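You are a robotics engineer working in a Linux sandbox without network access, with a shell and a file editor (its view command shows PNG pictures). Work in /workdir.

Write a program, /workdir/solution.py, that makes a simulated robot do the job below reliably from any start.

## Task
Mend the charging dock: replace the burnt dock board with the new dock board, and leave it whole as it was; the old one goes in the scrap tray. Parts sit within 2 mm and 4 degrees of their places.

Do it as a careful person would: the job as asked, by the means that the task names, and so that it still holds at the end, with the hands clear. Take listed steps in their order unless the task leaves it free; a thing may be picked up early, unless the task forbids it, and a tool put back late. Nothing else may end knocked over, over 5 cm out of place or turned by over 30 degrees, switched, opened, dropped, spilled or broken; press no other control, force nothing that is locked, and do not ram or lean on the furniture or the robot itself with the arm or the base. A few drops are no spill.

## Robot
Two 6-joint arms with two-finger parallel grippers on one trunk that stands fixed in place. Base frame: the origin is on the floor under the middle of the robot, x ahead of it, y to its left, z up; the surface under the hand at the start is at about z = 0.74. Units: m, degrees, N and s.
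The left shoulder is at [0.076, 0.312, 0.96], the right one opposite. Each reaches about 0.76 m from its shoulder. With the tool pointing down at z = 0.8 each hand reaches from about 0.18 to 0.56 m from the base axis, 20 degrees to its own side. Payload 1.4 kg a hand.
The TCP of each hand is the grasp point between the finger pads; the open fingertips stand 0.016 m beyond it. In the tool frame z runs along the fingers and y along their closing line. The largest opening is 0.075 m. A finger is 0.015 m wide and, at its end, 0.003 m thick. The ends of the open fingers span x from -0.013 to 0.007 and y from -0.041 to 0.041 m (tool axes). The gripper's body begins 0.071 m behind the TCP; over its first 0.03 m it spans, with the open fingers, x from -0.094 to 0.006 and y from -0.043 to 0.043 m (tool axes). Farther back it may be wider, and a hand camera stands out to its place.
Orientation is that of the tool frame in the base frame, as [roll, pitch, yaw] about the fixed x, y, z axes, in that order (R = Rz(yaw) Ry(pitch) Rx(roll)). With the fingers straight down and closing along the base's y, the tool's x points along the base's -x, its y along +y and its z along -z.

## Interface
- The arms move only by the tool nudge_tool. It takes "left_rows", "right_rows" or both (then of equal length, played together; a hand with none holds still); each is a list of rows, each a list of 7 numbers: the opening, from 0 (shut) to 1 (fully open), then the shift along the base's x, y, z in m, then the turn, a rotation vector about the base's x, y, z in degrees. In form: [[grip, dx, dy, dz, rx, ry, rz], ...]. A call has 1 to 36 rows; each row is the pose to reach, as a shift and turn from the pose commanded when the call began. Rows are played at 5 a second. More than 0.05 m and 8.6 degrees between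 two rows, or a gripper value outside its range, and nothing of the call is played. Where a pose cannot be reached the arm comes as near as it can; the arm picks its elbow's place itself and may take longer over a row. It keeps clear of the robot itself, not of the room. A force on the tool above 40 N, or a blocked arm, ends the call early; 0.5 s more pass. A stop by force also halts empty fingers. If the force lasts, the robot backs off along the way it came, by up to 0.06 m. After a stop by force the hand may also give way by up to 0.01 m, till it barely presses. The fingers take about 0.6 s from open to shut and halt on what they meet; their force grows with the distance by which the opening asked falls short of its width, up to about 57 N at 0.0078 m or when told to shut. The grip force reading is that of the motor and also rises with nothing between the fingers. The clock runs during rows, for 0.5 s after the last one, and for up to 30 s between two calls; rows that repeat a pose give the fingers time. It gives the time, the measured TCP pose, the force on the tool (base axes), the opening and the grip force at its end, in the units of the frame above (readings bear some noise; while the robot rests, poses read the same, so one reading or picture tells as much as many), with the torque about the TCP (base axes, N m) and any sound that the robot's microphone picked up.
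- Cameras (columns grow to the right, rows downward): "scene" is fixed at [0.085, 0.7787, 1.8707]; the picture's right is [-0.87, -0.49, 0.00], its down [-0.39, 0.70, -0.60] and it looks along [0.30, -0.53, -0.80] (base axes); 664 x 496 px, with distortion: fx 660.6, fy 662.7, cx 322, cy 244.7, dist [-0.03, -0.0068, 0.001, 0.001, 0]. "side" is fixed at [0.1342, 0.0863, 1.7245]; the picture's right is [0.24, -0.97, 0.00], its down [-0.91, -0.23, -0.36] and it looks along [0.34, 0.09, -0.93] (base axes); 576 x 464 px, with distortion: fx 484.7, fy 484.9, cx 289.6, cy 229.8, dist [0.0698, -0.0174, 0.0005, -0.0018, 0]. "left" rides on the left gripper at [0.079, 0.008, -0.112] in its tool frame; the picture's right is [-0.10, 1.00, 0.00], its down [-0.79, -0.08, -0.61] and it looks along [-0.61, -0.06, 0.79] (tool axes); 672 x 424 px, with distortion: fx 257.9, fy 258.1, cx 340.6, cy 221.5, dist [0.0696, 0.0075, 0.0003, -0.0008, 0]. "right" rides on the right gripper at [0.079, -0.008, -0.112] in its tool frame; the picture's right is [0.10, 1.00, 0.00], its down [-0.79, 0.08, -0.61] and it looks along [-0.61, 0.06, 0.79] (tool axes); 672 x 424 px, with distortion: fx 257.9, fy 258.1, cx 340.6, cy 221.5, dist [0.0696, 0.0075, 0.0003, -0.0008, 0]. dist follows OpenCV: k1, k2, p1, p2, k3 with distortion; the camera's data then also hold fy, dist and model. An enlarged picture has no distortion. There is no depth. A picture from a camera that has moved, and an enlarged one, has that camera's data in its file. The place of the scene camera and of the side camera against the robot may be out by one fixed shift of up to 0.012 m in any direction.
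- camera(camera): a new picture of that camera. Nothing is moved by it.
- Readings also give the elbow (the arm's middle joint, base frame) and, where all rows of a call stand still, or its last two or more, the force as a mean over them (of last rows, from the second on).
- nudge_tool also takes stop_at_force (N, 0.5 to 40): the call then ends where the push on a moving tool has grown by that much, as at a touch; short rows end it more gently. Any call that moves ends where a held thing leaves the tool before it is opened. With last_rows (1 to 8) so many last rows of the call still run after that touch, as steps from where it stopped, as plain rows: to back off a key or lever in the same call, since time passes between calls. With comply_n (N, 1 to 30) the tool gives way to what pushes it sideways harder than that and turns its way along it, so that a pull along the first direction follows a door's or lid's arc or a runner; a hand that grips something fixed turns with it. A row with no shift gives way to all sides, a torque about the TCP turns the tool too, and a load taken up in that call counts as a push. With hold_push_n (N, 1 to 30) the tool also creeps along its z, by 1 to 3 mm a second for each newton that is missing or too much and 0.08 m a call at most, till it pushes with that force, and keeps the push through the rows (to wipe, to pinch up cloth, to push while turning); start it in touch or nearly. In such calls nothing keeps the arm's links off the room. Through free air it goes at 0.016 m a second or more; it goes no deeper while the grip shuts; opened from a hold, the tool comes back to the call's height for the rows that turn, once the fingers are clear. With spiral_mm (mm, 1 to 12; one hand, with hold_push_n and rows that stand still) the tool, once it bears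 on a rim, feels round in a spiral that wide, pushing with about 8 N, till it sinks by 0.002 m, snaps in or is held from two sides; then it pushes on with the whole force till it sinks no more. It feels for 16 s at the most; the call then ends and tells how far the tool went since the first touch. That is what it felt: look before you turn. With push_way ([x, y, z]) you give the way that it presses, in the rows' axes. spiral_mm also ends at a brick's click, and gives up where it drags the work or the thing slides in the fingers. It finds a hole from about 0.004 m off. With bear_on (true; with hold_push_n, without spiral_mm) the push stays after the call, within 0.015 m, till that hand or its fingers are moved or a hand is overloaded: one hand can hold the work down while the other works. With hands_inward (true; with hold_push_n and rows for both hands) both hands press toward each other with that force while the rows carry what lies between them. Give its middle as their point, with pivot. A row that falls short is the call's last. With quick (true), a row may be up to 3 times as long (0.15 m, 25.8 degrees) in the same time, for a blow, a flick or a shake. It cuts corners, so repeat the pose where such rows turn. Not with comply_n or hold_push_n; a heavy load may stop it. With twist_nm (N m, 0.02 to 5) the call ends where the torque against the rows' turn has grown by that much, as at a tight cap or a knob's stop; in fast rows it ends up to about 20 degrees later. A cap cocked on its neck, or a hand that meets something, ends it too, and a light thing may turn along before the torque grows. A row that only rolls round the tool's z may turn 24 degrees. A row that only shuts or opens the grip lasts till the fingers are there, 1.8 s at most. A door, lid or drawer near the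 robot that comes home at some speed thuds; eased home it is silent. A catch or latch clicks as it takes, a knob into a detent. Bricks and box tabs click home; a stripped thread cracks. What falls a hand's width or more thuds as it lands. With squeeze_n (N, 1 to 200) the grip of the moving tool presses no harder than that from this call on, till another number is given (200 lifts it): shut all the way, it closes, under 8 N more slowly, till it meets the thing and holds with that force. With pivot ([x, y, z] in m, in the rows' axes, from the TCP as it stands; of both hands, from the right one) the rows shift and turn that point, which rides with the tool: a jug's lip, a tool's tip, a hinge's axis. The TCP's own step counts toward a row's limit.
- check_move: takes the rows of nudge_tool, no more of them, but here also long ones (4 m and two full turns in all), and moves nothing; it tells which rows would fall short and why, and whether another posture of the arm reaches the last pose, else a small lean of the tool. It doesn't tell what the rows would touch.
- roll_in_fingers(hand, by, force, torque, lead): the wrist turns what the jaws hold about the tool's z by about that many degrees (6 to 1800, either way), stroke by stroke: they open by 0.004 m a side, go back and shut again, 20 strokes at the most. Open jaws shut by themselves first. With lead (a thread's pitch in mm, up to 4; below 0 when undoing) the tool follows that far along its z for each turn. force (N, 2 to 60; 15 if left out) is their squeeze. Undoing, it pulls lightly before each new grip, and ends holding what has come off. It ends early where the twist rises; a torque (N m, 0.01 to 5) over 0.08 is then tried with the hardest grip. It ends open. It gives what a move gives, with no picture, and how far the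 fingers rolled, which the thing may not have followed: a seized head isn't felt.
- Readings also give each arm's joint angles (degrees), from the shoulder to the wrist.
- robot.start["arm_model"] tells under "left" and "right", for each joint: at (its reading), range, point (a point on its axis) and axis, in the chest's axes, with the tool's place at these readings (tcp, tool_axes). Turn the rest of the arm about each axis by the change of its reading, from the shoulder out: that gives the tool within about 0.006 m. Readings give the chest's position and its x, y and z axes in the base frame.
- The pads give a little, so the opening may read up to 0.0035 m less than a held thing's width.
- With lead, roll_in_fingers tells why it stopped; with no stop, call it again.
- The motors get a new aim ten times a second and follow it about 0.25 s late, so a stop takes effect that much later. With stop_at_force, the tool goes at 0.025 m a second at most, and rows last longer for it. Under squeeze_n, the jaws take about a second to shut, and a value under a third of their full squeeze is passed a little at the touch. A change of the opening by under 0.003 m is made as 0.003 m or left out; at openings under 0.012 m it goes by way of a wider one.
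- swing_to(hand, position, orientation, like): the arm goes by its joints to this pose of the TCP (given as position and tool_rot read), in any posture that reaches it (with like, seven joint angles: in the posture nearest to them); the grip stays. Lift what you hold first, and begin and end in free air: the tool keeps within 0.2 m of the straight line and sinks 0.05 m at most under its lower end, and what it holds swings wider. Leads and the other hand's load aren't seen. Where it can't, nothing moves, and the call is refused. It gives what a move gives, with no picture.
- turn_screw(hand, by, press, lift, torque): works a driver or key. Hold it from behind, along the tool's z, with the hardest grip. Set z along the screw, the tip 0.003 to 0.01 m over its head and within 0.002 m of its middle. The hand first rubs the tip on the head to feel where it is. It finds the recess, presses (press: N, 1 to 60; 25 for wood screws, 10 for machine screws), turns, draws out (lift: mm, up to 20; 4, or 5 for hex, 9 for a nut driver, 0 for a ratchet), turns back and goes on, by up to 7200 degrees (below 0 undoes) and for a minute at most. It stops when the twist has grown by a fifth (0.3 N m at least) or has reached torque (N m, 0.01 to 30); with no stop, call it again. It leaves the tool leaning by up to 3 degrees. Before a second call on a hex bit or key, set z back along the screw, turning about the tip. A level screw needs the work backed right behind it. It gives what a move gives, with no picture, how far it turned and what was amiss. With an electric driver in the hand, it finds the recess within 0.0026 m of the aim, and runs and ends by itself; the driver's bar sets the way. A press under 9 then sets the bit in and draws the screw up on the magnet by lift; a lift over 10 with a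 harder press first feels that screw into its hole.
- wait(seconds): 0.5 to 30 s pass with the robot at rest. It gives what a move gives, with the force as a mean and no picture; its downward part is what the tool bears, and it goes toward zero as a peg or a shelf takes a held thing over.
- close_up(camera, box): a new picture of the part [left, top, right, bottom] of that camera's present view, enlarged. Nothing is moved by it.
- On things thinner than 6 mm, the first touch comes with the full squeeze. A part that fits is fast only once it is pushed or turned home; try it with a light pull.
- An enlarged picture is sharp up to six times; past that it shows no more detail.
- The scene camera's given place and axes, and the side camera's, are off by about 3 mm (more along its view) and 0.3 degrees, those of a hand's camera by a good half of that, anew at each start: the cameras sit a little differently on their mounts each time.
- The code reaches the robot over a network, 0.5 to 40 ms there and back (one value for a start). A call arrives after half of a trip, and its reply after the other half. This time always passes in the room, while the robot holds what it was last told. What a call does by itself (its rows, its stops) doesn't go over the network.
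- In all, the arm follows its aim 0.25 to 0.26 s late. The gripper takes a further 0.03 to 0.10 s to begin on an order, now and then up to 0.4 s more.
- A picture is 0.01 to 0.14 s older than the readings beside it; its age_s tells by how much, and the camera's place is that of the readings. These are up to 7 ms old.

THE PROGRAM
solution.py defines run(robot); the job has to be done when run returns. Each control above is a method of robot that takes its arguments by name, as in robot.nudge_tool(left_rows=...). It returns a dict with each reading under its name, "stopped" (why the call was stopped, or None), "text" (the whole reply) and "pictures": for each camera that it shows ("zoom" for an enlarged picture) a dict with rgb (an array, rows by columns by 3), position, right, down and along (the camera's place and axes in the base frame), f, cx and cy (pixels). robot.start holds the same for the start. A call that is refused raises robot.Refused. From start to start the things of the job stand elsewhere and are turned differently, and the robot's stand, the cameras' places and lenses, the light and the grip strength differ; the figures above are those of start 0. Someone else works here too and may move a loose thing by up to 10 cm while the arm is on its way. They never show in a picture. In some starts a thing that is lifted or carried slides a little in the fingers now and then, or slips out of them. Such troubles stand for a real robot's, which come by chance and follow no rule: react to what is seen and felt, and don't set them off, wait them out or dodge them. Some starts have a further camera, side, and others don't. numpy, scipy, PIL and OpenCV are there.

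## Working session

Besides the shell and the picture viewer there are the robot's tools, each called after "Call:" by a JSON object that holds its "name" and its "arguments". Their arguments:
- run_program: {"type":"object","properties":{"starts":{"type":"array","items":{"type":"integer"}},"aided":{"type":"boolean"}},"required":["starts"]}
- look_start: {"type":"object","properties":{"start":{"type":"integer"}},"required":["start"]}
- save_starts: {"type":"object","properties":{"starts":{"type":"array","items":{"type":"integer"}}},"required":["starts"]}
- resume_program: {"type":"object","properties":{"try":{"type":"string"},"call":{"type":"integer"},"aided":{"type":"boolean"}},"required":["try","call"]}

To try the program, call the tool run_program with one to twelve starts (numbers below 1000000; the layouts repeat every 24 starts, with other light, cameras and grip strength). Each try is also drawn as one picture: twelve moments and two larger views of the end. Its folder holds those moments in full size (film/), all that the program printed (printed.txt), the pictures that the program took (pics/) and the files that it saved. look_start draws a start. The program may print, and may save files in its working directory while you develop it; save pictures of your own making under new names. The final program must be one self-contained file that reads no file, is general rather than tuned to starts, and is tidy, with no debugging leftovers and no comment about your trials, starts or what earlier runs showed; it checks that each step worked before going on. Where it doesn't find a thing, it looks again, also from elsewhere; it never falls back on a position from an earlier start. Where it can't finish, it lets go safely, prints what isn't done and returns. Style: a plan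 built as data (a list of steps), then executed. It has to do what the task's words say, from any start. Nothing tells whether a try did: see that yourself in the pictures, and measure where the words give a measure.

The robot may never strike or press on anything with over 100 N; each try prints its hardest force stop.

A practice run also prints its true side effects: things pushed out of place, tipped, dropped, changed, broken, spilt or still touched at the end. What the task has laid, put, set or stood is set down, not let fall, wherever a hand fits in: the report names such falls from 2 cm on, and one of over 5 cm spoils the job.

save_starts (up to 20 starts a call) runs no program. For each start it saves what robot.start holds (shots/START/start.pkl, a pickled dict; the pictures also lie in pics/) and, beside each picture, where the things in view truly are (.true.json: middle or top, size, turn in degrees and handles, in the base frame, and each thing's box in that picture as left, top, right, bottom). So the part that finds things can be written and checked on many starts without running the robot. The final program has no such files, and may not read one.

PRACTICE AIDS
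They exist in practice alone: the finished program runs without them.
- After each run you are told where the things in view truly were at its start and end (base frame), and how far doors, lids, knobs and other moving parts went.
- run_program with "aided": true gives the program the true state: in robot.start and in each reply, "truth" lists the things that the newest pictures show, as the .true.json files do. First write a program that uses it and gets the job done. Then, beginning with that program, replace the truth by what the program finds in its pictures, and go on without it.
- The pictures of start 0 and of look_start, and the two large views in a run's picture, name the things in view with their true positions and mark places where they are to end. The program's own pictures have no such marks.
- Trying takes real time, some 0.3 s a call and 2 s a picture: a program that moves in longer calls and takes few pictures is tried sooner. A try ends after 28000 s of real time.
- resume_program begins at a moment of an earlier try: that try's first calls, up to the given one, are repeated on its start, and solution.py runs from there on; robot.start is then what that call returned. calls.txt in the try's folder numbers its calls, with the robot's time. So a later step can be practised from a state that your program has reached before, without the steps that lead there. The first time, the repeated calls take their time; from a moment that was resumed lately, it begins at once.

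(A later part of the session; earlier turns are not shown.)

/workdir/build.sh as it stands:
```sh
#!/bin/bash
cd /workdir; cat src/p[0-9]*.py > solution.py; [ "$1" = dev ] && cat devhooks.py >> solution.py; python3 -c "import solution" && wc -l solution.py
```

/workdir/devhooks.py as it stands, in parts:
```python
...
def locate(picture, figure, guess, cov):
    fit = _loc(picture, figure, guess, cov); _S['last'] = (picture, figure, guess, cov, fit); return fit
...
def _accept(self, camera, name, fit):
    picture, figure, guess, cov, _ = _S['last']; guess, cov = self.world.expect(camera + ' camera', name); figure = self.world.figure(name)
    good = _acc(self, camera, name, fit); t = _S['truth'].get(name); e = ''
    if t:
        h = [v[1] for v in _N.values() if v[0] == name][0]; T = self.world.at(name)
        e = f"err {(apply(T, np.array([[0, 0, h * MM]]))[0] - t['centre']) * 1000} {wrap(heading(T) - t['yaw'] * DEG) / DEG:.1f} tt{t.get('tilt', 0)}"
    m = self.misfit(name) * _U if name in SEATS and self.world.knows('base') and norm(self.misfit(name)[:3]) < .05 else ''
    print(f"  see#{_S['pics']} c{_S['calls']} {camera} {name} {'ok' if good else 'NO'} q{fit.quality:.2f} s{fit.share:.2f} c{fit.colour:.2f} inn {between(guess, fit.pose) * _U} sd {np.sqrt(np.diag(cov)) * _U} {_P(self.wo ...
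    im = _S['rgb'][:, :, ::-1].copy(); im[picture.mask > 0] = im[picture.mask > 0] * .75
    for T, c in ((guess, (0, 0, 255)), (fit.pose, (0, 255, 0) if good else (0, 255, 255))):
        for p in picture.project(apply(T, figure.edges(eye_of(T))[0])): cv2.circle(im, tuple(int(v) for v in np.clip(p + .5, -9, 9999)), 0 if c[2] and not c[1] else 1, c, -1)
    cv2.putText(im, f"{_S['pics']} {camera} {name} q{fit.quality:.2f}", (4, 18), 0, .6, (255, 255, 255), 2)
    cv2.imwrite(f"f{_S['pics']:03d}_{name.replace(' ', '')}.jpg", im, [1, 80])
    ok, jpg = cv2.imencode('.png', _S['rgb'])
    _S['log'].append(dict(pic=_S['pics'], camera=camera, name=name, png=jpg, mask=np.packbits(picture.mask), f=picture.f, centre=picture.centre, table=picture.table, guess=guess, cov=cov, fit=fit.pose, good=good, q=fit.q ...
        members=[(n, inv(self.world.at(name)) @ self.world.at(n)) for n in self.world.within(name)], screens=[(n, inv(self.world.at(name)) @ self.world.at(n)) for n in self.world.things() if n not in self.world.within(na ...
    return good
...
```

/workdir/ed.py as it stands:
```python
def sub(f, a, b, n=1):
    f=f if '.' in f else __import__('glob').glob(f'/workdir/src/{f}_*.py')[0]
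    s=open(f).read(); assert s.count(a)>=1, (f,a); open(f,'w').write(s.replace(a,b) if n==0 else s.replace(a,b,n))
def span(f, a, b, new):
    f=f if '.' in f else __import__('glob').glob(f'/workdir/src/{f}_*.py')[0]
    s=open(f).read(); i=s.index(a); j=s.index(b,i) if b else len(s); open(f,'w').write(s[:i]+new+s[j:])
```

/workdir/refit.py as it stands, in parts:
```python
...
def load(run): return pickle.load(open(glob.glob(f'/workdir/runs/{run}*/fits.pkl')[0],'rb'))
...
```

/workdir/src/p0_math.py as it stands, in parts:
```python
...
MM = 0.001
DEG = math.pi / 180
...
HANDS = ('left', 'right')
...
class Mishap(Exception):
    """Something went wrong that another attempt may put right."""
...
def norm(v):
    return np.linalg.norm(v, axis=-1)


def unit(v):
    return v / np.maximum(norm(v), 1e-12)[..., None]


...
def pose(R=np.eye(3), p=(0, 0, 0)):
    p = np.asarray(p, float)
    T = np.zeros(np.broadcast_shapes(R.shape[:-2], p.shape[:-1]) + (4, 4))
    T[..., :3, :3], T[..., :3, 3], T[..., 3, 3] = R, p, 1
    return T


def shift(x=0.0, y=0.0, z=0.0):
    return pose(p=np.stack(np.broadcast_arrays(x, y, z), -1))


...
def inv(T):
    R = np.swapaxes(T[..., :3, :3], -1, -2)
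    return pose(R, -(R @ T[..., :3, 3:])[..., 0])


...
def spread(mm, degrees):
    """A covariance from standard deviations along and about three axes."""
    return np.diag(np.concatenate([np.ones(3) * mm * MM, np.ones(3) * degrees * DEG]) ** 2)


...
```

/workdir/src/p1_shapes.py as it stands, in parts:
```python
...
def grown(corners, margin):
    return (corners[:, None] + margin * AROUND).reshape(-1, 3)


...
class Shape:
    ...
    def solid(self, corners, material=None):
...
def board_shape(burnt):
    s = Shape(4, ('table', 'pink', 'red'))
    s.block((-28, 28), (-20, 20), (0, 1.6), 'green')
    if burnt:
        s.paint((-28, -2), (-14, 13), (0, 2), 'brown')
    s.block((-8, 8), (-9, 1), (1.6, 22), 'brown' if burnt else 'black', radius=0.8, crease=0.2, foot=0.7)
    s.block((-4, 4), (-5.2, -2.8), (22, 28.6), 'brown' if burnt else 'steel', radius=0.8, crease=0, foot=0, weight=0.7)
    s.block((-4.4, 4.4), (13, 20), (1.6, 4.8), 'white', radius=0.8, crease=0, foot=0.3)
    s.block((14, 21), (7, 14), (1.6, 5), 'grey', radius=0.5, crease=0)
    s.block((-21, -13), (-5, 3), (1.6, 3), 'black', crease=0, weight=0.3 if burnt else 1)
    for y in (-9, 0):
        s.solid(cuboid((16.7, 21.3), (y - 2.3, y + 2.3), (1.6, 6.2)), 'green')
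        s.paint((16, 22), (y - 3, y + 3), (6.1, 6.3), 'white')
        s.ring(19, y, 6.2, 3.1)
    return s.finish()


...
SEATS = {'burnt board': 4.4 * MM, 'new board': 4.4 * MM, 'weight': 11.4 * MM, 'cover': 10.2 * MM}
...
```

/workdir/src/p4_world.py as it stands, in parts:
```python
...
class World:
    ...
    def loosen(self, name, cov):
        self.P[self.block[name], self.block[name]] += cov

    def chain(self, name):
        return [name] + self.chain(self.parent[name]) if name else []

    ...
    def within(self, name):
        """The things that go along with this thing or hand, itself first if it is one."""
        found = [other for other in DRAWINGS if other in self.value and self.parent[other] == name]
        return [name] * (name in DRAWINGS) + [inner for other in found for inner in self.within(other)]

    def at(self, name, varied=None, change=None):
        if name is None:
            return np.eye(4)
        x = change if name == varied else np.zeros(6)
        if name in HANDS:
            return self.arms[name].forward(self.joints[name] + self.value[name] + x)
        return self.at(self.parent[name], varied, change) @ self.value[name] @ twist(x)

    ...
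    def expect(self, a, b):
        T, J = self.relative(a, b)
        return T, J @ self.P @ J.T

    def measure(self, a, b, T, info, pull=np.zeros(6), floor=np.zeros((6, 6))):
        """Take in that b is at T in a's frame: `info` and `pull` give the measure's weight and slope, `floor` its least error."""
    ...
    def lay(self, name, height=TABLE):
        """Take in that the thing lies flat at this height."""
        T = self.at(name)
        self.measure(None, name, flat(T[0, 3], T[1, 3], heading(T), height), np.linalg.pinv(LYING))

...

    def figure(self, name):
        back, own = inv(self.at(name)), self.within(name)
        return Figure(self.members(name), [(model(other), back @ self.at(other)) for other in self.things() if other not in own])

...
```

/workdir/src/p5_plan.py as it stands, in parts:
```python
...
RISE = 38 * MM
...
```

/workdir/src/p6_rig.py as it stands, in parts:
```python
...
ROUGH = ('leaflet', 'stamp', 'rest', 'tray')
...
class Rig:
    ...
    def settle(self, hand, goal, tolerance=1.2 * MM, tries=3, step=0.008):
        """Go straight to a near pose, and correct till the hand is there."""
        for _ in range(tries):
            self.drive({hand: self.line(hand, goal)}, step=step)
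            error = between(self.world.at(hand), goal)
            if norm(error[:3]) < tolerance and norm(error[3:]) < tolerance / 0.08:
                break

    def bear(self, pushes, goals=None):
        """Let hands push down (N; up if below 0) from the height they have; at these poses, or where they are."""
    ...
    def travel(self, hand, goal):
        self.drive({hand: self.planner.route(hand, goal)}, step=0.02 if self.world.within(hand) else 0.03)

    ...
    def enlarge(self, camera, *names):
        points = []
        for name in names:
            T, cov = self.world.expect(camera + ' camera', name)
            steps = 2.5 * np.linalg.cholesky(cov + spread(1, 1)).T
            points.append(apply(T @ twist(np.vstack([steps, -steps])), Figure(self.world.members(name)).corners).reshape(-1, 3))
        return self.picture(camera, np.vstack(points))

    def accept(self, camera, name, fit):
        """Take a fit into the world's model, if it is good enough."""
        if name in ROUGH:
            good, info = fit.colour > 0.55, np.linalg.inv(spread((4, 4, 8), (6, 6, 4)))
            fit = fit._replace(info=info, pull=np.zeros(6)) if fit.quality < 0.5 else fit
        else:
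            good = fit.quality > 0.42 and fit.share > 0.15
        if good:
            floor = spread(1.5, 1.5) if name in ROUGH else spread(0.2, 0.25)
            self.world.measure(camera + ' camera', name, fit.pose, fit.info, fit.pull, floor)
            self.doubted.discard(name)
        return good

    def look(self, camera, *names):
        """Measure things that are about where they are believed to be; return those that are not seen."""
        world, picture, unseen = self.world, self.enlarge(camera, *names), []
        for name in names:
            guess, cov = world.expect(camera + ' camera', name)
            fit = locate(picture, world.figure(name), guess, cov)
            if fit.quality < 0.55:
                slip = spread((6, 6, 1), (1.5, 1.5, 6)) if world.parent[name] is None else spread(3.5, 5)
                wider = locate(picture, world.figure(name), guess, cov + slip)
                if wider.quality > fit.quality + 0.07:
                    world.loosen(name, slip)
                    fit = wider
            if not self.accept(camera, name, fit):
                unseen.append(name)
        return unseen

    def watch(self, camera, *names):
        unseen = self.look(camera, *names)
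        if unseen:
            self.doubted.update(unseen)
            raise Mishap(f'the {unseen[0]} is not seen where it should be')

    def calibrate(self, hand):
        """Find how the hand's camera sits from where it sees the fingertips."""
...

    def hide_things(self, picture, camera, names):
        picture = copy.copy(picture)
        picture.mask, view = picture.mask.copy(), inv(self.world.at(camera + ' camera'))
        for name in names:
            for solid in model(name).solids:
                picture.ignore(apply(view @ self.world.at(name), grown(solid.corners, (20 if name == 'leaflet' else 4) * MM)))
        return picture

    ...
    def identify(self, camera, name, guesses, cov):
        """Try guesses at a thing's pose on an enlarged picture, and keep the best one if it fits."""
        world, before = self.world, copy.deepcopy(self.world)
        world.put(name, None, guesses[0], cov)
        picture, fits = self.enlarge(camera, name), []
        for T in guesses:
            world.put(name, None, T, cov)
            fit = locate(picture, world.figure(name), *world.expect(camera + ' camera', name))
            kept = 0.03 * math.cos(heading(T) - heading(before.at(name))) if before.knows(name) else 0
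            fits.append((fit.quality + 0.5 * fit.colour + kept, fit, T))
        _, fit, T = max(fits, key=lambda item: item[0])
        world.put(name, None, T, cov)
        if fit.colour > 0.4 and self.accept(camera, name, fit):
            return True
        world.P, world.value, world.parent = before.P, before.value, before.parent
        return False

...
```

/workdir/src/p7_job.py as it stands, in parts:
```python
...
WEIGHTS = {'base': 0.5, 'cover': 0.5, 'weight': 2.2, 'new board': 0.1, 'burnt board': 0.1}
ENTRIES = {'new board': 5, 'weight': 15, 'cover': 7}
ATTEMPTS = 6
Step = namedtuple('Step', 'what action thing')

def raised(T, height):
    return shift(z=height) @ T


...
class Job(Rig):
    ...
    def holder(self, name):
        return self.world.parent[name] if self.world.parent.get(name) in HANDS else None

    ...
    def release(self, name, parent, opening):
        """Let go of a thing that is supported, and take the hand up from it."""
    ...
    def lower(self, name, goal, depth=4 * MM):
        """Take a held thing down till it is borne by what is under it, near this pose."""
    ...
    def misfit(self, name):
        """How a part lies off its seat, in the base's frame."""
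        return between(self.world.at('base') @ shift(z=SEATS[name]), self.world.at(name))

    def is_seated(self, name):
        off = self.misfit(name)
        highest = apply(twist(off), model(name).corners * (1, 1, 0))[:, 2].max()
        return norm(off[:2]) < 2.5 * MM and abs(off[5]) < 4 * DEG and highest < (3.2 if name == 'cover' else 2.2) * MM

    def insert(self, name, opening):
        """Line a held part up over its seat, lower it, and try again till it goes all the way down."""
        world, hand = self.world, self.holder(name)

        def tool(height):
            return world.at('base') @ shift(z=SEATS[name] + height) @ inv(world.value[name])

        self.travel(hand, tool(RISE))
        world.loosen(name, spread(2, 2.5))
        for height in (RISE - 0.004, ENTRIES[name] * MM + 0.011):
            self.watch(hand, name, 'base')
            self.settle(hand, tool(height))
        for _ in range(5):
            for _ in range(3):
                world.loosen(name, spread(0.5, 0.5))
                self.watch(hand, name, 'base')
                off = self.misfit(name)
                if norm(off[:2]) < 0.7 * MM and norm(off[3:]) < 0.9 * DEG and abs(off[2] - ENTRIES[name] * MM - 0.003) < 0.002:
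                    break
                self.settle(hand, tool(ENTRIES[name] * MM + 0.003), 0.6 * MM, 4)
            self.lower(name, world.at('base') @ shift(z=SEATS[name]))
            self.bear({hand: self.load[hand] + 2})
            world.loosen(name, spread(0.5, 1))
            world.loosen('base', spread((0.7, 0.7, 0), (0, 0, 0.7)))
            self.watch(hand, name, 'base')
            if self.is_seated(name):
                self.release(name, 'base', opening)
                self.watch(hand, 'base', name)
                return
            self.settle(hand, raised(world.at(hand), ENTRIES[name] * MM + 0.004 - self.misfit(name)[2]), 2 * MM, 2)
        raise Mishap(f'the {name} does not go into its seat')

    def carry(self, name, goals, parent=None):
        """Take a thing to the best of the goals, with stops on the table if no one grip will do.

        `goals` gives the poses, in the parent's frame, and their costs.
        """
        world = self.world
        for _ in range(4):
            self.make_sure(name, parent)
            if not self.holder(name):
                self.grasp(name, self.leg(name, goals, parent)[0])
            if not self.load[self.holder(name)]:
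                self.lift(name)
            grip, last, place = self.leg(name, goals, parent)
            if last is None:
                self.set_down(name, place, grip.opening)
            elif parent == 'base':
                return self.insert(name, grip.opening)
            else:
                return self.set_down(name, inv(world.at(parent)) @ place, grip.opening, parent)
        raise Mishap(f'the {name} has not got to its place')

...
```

```bash
cd /workdir && python3 - <<'E'
from ed import *
sub('p1',"'brown' if burnt else 'steel', radius=0.8, crease=0, foot=0, weight=0.7)","'brown' if burnt else 'steel', radius=0.8, crease=0.5, foot=0)")
sub('p4',"""    def figure(self, name):
        back, own = inv(self.at(name)), self.within(name)
""","""    def figure(self, name, masked=()):
        back, own = inv(self.at(name)), self.within(name) + list(masked)
""")
span('p6',"    def accept(","    def watch(",'''    def accept(self, camera, name, fit):
        """Take a fit into the world's model, if it is good enough."""
        world = self.world
        if name in ROUGH:
            good, floor = fit.colour > 0.55, spread(1.5, 1.5)
            if fit.quality < 0.5:
                fit = fit._replace(info=np.linalg.inv(spread((4, 4, 8), (6, 6, 4))), pull=np.zeros(6))
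        else:
            good, floor = fit.quality > 0.42, spread(0.2, 0.25) if fit.share > 0.3 else spread(0.5, 0.7)
        if good:
            world.measure(camera + ' camera', name, fit.pose, fit.info, fit.pull, floor)
            self.doubted.discard(name)
            if name == 'base' and world.parent[name] is None:
                world.lay(name)
        return good

    def look(self, camera, *names):
        """Measure things that are about where they are believed to be; return those that should show and do not."""
        world, whole, unseen = self.world, self.enlarge(camera, *names), []
        for name in names:
            held = [other for hand in HANDS for other in world.within(hand) if hand not in world.chain(name)]
            picture, figure = self.hide_things(whole, camera, held, 0.8 * MM), world.figure(name, held)
            guess, cov = world.expect(camera + ' camera', name)
            fit = locate(picture, figure, guess, cov)
            hidden = bool(held) and fit.share < 0.3
            if fit.quality < 0.57 and not hidden:
                slip = spread((6, 6, 1), (1.5, 1.5, 6)) if world.parent[name] is None else spread(3.5, 5)
                wider = locate(picture, figure, guess, cov + slip)
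                if wider.quality > fit.quality + 0.07 and wider.share > 0.7 * fit.share:
                    world.loosen(name, slip)
                    fit = wider
            if not self.accept(camera, name, fit) and not hidden:
                unseen.append(name)
        return unseen

''')
sub('p6',"def hide_things(self, picture, camera, names):","def hide_things(self, picture, camera, names, margin=4 * MM):")
sub('p6',"grown(solid.corners, (20 if name == 'leaflet' else 4) * MM)","grown(solid.corners, 20 * MM if name == 'leaflet' else margin)")
sub('p6',"if fit.colour > 0.4 and self.accept","if fit.colour > 0.4 and fit.share > 0.15 and self.accept")
span('p7',"    def insert(","    def carry(",'''    def insert(self, name, opening):
        """Line a held part up over its seat, lower it, and try again till it goes all the way down.

        The part hides the base, so each attempt begins a little beyond the seat, where the camera sees past it.
        """
        world, hand, entry = self.world, self.holder(name), ENTRIES[name] * MM + 0.003

        def tool(height, beyond=0.0):
            T = world.at('base') @ shift(z=SEATS[name] + height) @ inv(world.value[name])
            return pose(p=-beyond * unit(T[:3, 0] * (1, 1, 0))) @ T

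        for _ in range(4):
            self.travel(hand, tool(RISE, PEEK[name] * MM))
            world.loosen(name, spread(2, 2.5))
            for height in (RISE - 0.004, entry + 0.008):
                self.watch(hand, name, 'base')
                self.settle(hand, tool(height), 1.5 * MM, 2)
            for check in range(4):
                world.loosen(name, spread(0.5, 0.5))
                self.watch(hand, name, 'base')
                off = self.misfit(name)
                if check and norm(off[:2]) < 0.7 * MM and norm(off[3:]) < 0.9 * DEG and abs(off[2] - entry) < 0.002 or check == 3:
                    break
                self.settle(hand, tool(entry), 0.6 * MM, 4)
            self.lower(name, world.at('base') @ shift(z=SEATS[name]))
            self.bear({hand: self.load[hand] + 2})
            world.loosen(name, spread(0.5, 1))
            self.watch(hand, name, 'base')
            if self.is_seated(name):
                self.release(name, 'base', opening)
                self.watch(hand, 'base', name)
                return
            self.settle(hand, raised(world.at(hand), RISE - self.misfit(name)[2]), 2 * MM, 2)
            world.loosen('base', spread((1.5, 1.5, 0), (0, 0, 1.5)))
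        raise Mishap(f'the {name} does not go into its seat')

''')
sub('p7',"""ENTRIES = {'new board': 5, 'weight': 15, 'cover': 7}
""","""ENTRIES = {'new board': 5, 'weight': 15, 'cover': 7}
PEEK = {'new board': 0, 'weight': 20, 'cover': 35}
""")
sub('devhooks.py',"figure = self.world.figure(name)\n","held = [o for h in HANDS for o in self.world.within(h) if h not in self.world.chain(name)]; figure = self.world.figure(name, held)\n")
sub('devhooks.py',"if n not in self.world.within(name)]","if n not in self.world.within(name) + held]")
E
./build.sh dev; grep -n "resume\|STEP" runs/020_start11/printed.txt | head -20; sed -n 270,282p runs/020_start11/calls.txt
```

```text
1950 solution.py
1:STEP look over the table c0 t0
24:STEP bring the dock within reach of both hands c22 t21
25:STEP pull the cover off c24 t26
67:STEP set the cover aside c73 t104
81:STEP set the weight aside c87 t119
109:STEP put the burnt board in the scrap tray c114 t147
163:STEP seat the new board c168 t206
229:STEP seat the weight c237 t276
271:STEP seat the cover c277 t314
270 308.7 s nudge_tool
271 310.4 s nudge_tool
272 311.3 s nudge_tool
273 311.4 s close_up
274 312.6 s nudge_tool
275 313.9 s nudge_tool
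276 315.7 s nudge_tool
277 315.7 s close_up
278 316.1 s camera
279 316.1 s camera
280 317.9 s nudge_tool
281 321.3 s nudge_tool
282 321.3 s close_up
```

Call:
{"name": "run_program", "arguments": {"starts": [11,0,4], "aided": true}}

```text
start 11: the program ran to its end; ended at 522 s after 437 calls; force stops 0; side effects: none; picture: runs/021_start11/film.png
truly, at the start (base frame, m): dock base middle [0.431, 0.141, 0.75], turned -69.0 degrees; new dock board middle [0.564, 0.145, 0.754], turned 123.0 degrees; dock cover middle [0.431, 0.141, 0.781], turned -69.0 degrees; burnt dock board middle [0.431, 0.141, 0.759], turned -69.0 degrees; dock scrap top [0.525, -0.22, 0.744], turned -93.0 degrees; rubber stamp middle [0.325, 0.05, 0.779], turned -86.0 degrees; board rest middle [0.505, 0.27, 0.747], turned -86.0 degrees; scrap tray middle [0.525, -0.22, 0.754], turned -93.0 degrees
truly, at the end (base frame, m): dock base middle [0.434, 0.143, 0.75], turned -69.0 degrees; new dock board middle [0.434, 0.143, 0.759], turned -69.0 degrees; dock cover middle [0.434, 0.143, 0.781], turned -69.0 degrees; burnt dock board middle [0.53, -0.22, 0.758], turned 11.0 degrees; dock scrap top [0.525, -0.22, 0.744], turned -93.0 degrees; rubber stamp middle [0.325, 0.05, 0.779], turned -86.0 degrees; board rest middle [0.505, 0.27, 0.747], turned -86.0 degrees; scrap tray middle [0.525, -0.22, 0.754], turned -93.0 degrees
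 -0.1] sd [1.6 1.8 0.9 0.3 0.3 0.3] (443,148,0.0 y-69.4 t0.0) err [11.4  7.3  0.2] -0.4 tt0 
  see#142 c411 left cover ok q0.77 s0.93 c0.92 inn [ 0.  -0.   0.   0.1  0.1  0. ] sd [0.3 0.3 0.3 0.2 0.2 0.3] (443,148,12.3 y-69.5 t0.2) err [11.   6.9  1.2] -0.5 tt0 [ 0.3 -0.4  2.1  0.2 -0.1 -0.1]
  settle c412 left (452,152,63.9 y-159.3 t err [-0.7  0.8 -0.4] 0.4 F[-1.5, 0.1, 0.1] e[ 0.  -0.2  0.3 -0.4  0.   0. ]
  see#143 c413 left cover ok q0.82 s0.90 c0.87 inn [ 0.1 -0.4  0.2 -0.   0.  -0.1] sd [1.3 1.4 0.8 0.3 0.3 0.3] (443,148,12.3 y-69.5 t0.2) err [11.   6.9  1.2] -0.5 tt0 [ 0.3 -0.4  2.1  0.2 -0.1 -0.1]
  fingers c414 left (0.0, 200) -> 55.1 52.6N
  bear c415 left 4.0 F[-0.2, -0.3, 4.3] [453.  152.1 803. ] w55.1
  bear c416 left 6.5 F[-0.4, 0.6, 6.1] [453.2 153.2 802.4] w55.1
  bear c417 left 9.0 F[0.0, 0.6, 9.1] [452.9 151.9 802.1] w55.1
  bear c418 left 11.5 F[1.2, -0.4, 11.9] [452.7 152.5 802.1] w55.1
  bear c419 left 14.0 F[0.6, -0.5, 14.2] [452.7 152.8 801.9] w55.1
  bear c420 left 16.5 F[0.5, -1.0, 17.9] [452.6 152.5 801.3] w55.1
   !! 421 nudge_tool None ['heard: snap']
  bear c421 left 19.0 F[2.3, -1.5, 20.4] [452.8 152.3 800.5] w55.1
  bear c422 left 21.5 F[1.2, -0.2, 22.5] [453.4 153.7 800.1] w55.1
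  bear c423 left 24.0 F[1.1, -0.7, 23.9] [452.5 152.1 799.5] w55.1
  bear c424 left 26.5 F[-1.5, 0.7, 27.9] [453.  153.3 799.3] w55.1
  bear c425 left 29.0 F[-0.6, -0.1, 30.4] [452.4 154.  798.3] w55.1
  bear c426 left 31.5 F[-0.1, 0.3, 32.0] [450.3 154.8 795.2] w55.1
  bear c427 left 0 F[1.5, -1.1, 4.3] [453.5 152.1 802.5] w55.1
WEIGH [-3.8, -3.7]
  lower c432 cover [-0.5  1.9  0.8  0.6  0.2 -0.2] F[-1.3, 0.0, 0.3]
  bear c433 left 0 F[-1.1, 0.4, 0.3] [454.4 152.7 802.8] w55.1
  fingers c434 left (0.075,) -> 75.1 0.0N
  settle c435 left (455,153,100.6 y-159.3 t err [-1.3  0.6  0.1] 0.3 F[-0.6, 0.4, -0.5] e[ 0.   0.1 -0.2 -0.1  0.   0. ]
  see#144 c436 left base ok q0.58 s1.00 c0.93 inn [-0.6  0.2 -0.1 -0.4 -0.2  0.3] sd [4.  4.4 1.9 0.7 0.7 1.8] (444,149,0.0 y-69.2 t0.0) err [10.   5.8  0.2] -0.2 tt0 
  see#144 c436 left cover ok q0.76 s0.92 c0.94 inn [-0.3 -0.1 -0.1 -0.3 -0.2  0.1] sd [2.1 2.2 1.9 1.8 1.8 1.9] (445,150,11.5 y-69.4 t0.4) err [11.1  6.8  1.4] -0.4 tt0 [-0.5  1.6  1.3  0.4  0.1 -0.3]
STEP put the dock back where it stood c436 t589
STEP take the hands clear c436 t589
  travel c437 left (248,330,232.6 y154.9 t179.7) err [-1.6  0.1  2.6]
The dock is mended, and the burnt board lies in the scrap tray.
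calls 437 pics 144 time 591 cpu 108

start 0: the program ran to its end; ended at 552 s after 452 calls; force stops 0; side effects: none; picture: runs/021_start0/film.png
truly, at the start (base frame, m): dock base middle [0.545, 0.067, 0.75], turned -50.0 degrees; new dock board middle [0.423, 0.079, 0.754], turned 150.0 degrees; dock cover middle [0.545, 0.067, 0.781], turned -50.0 degrees; burnt dock board middle [0.545, 0.067, 0.759], turned -50.0 degrees; dock scrap top [0.525, -0.17, 0.744], turned -93.0 degrees; rubber stamp middle [0.325, 0.1, 0.779], turned -86.0 degrees; scrap tray middle [0.525, -0.17, 0.754], turned -93.0 degrees; board rest middle [0.505, 0.32, 0.747], turned -86.0 degrees
truly, at the end (base frame, m): dock base middle [0.543, 0.075, 0.75], turned -50.0 degrees; new dock board middle [0.543, 0.074, 0.759], turned -50.0 degrees; dock cover middle [0.543, 0.075, 0.781], turned -50.0 degrees; burnt dock board middle [0.526, -0.17, 0.758], turned -108.0 degrees; dock scrap top [0.525, -0.17, 0.744], turned -93.0 degrees; rubber stamp middle [0.325, 0.1, 0.779], turned -86.0 degrees; board rest middle [0.505, 0.32, 0.747], turned -86.0 degrees; scrap tray middle [0.525, -0.17, 0.754], turned -93.0 degrees
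-39,102.6 y-141.4 t err [-0.2  0.4  1.1] 0.3 F[0.2, 0.2, -1.0] e[ 0.   0.5 -0.6  0.4 -0.1  0. ]
  see#148 c432 left base ok q0.58 s0.92 c0.80 inn [ 0.6 -0.1 -0.2  0.  -0.1 -0.1] sd [2.2 1.5 1.  0.3 0.4 0.3] (355,-43,0.0 y-51.6 t0.0) err [-6.8  0.4  0.2] -0.6 tt0 
  settle c433 left (358,-40,82.4 y-141.7 t err [-1.2 -0.3  0.9] 0.1 F[-1.0, 1.4, -0.2] e[ 0.   0.1  0.1 -0.3  0.   0. ]
  see#149 c434 left base ok q0.52 s1.00 c0.82 inn [-0.3 -0.8 -0.4  0.2  0.  -0.2] sd [1.9 1.3 0.9 0.3 0.4 0.3] (355,-43,0.0 y-51.6 t0.0) err [-6.9  0.5  0.2] -0.6 tt0 
  settle c435 left (359,-40,64.5 y-141.4 t err [ 0.2 -0.1  1. ] 0.3 F[0.9, -1.2, 0.8] e[-0.   0.2 -0.2  0.2 -0.  -0.1]
  see#150 c436 left base ok q0.49 s1.00 c0.78 inn [ 0.2  0.5  0.1  0.2 -0.1 -0.2] sd [1.8 1.2 0.9 0.3 0.4 0.3] (355,-43,0.0 y-51.6 t0.0) err [-6.9  0.5  0.2] -0.6 tt0 
  fingers c437 left (0.0, 200) -> 55.2 56.7N
  settle c439 left (357,-37,74.6 y-141.2 t err [-0.4 -0.1  0.5] 0.4 F[-0.1, 0.2, -3.9] e[-0.   0.   0.1 -0.3 -0.1 -0.5]
  settle c441 left (358,-37,86.4 y-141.8 t err [-0.  -0.1  0.3] 0.3 F[-0.4, -0.2, -3.2] e[ 0.   0.2 -0.2  0.3 -0.   0.3]
  settle c442 left (358,-38,102.9 y-141.7 t err [ 0.6 -1.1  0.8] 0.3 F[0.0, 0.3, -4.4] e[ 0.  -0.   0.2  0.1 -0.   0.2]
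  see#151 c443 left base ok q0.48 s0.96 c0.77 inn [ 2.   0.6  0.1  0.1 -0.1 -0.2] sd [1.8 1.8 1.7 2.2 2.2 2.2] (357,-45,38.8 y-52.1 t0.2) err [-6.8  1.3  2. ] -0.1 tt0 
  leg base left tilt 32 w56 goal 12 (537,74,0.0 y-50.3 t0.0) t618
  travel c444 left (539,79,91.1 y-139.8 t148.1) err [ 0.6 -1.2  2.1]
  see#152 c445 left base ok q0.48 s0.96 c0.64 inn [ 0.  -0.   0.   0.1 -0.  -0. ] sd [2.  2.  2.  2.5 2.5 2.5] (538,72,27.2 y-50.4 t0.6) err [-4.7 -1.5  0.4] -0.4 tt0 
  settle c446 left (537,81,69.4 y-140.3 t err [-1.6  0.5 -0.5] 0.3 F[-0.8, 0.1, -3.6] e[-0.   0.1 -0.3 -0.2  0.   0. ]
  lower c447 base [ 0.8  0.  -0.3  0.2 -0.1 -0.1] F[0.2, -1.5, 0.0]
  bear c448 left 0 F[-1.5, 0.3, -0.7] [538.6  80.3 803. ] w55.2
  fingers c449 left (0.075,) -> 75.0 0.1N
  settle c450 left (538,82,99.3 y-140.3 t err [-0.   2.1 -1.9] 0.2 F[-4.1, 2.1, -1.5] e[ 0.   0.1 -0.5  0.4  0.   0. ]
  see#153 c451 left base ok q0.60 s0.97 c0.84 inn [-0.4  0.1  0.   0.  -0.1  0.2] sd [2.8 2.2 2.  0.9 1.1 1.6] (537,74,-0.0 y-50.4 t0.0) err [-5.6 -0.8  0.1] -0.4 tt0 
STEP take the hands clear c451 t633
  travel c452 left (251,330,231.4 y155.2 t179.7) err [0.5 0.1 1.4]
The dock is mended, and the burnt board lies in the scrap tray.
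calls 452 pics 153 time 636 cpu 112

start 4: the program ran to its end; ended at 439 s after 366 calls; force stops 0; side effects: none; picture: runs/021_start4/film.png
truly, at the start (base frame, m): dock base middle [0.427, 0.087, 0.75], turned -102.0 degrees; new dock board middle [0.549, 0.156, 0.754], turned -76.0 degrees; dock cover middle [0.427, 0.087, 0.781], turned -102.0 degrees; burnt dock board middle [0.427, 0.087, 0.759], turned -102.0 degrees; dock scrap top [0.525, -0.12, 0.744], turned -93.0 degrees; rubber stamp middle [0.325, 0.15, 0.779], turned -86.0 degrees; board rest middle [0.505, 0.37, 0.747], turned -86.0 degrees; scrap tray middle [0.525, -0.12, 0.754], turned -93.0 degrees
truly, at the end (base frame, m): dock base middle [0.432, 0.085, 0.75], turned -102.0 degrees; new dock board middle [0.432, 0.085, 0.759], turned -102.0 degrees; steel weight middle [0.432, 0.085, 0.755], turned -103.0 degrees; dock cover middle [0.432, 0.085, 0.781], turned -102.0 degrees; burnt dock board middle [0.525, -0.121, 0.758], turned -78.0 degrees; dock scrap top [0.525, -0.12, 0.744], turned -93.0 degrees; rubber stamp middle [0.325, 0.15, 0.779], turned -86.0 degrees; board rest middle [0.505, 0.37, 0.747], turned -86.0 degrees; scrap tray middle [0.525, -0.12, 0.754], turned -93.0 degrees
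3 tt0 
  settle c345 left (430,48,100.3 y-149.9 t err [ 0.1 -0.1  0.1] 0.3 F[-2.0, 1.8, 0.9] e[ 0.   0.  -0.   0.1  0.   0.1]
  see#114 c346 left base ok q0.60 s1.00 c0.93 inn [ 0.2 -0.3 -1.1  0.1 -0.  -0.1] sd [2.  1.7 1.  0.3 0.4 0.4] (421,43,0.0 y-59.7 t0.0) err [-2.2  5.   0.2] 1.3 tt0 
  settle c348 left (431,49,80.6 y-149.6 t err [1.1 1.  0.4] 0.2 F[-1.9, 2.0, -0.3] e[ 0.2 -0.2  0.5 -0.4  0.   0.1]
  see#115 c349 left base ok q0.60 s0.98 c0.91 inn [-0.6  0.9  0.3 -0.  -0.   0.2] sd [1.8 1.6 1.  0.3 0.4 0.3] (421,43,0.0 y-59.7 t0.0) err [-2.2  5.   0.2] 1.3 tt0 
  settle c350 left (428,48,62.1 y-149.5 t err [-1.4 -0.3 -0.1] 0.2 F[-1.4, 1.2, -0.5] e[-0.1  0.1 -0.3 -0.   0.  -0.3]
  see#116 c351 left base ok q0.59 s0.96 c0.85 inn [ 0.7 -0.8 -0.5  0.  -0.1 -0.2] sd [1.7 1.5 0.9 0.3 0.4 0.3] (421,43,0.0 y-59.7 t0.0) err [-2.3  5.   0.2] 1.3 tt0 
  fingers c352 left (0.0, 200) -> 55.1 50.4N
  settle c354 left (430,49,72.5 y-149.3 t err [0.4 0.4 0.3] 0.1 F[0.2, -0.2, -4.2] e[ 0.  0. -0.  0.  0.  0.]
  settle c355 left (429,49,83.5 y-149.6 t err [-0.2 -0.1 -0.7] 0.2 F[-0.6, 0.7, -4.0] e[ 0.   0.  -0.1  0.2 -0.1  0.1]
  settle c356 left (430,49,99.8 y-149.4 t err [ 0.4 -0.  -0.4] 0.1 F[-0.3, 0.0, -3.7] e[ 0.  -0.2  0.3 -0.2 -0.1  0. ]
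  see#117 c357 left base ok q0.57 s0.94 c0.83 inn [ 0.1  0.3  0.2  0.2 -0.   0. ] sd [1.9 1.8 1.8 2.2 2.2 2.2] (421,43,37.7 y-59.7 t0.2) err [-1.8  5.1  1.9] 1.3 tt0 
  leg base left tilt 0 w56 goal 12 (428,92,0.0 y-101.5 t0.0) t500
  travel c358 left (441,89,89.8 y168.9 t179.4) err [ 2.8 -1.5  2.8]
  see#118 c359 left base ok q0.59 s0.93 c0.87 inn [-0.  -0.1  0.1 -0.  -0.   0. ] sd [2.  2.  2.  2.5 2.5 2.5] (431,90,27.8 y-101.3 t0.5) err [-2.9  6.9  1.9] 0.7 tt0 
  settle c360 left (439,91,67.6 y168.7 t err [ 0.8  1.  -0.4] 0.3 F[1.6, -1.1, -3.2] e[ 0.  -0.4  0.7 -0.5 -0.   0.2]
  lower c361 base [ 0.8  1.1  0.7  0.1 -0.1 -0.1] F[1.9, -0.6, 1.8]
  bear c362 left 0 F[0.3, 0.7, 2.3] [439.3  90.1 802.3] w55.1
  fingers c363 left (0.075,) -> 75.1 0.0N
  settle c364 left (437,90,99.7 y168.7 t err [-1.9  0.7 -1.2] 0.6 F[0.4, 1.2, -0.4] e[ 0.  -0.3  0.1 -0.5  0.   0. ]
  see#119 c365 left base ok q0.60 s1.00 c0.95 inn [ 0.6 -0.6  1.  -0.1 -0.2 -0.1] sd [2.1 2.8 1.7 1.  0.8 1.6] (429,92,0.0 y-101.5 t0.0) err [-2.8  6.9  0.2] 0.5 tt0 
STEP take the hands clear c365 t514
  travel c366 left (250,331,230.4 y155.1 t179.8) err [-0.4  1.   0.4]
The dock is mended, and the burnt board lies in the scrap tray.
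calls 366 pics 119 time 515 cpu 89
```

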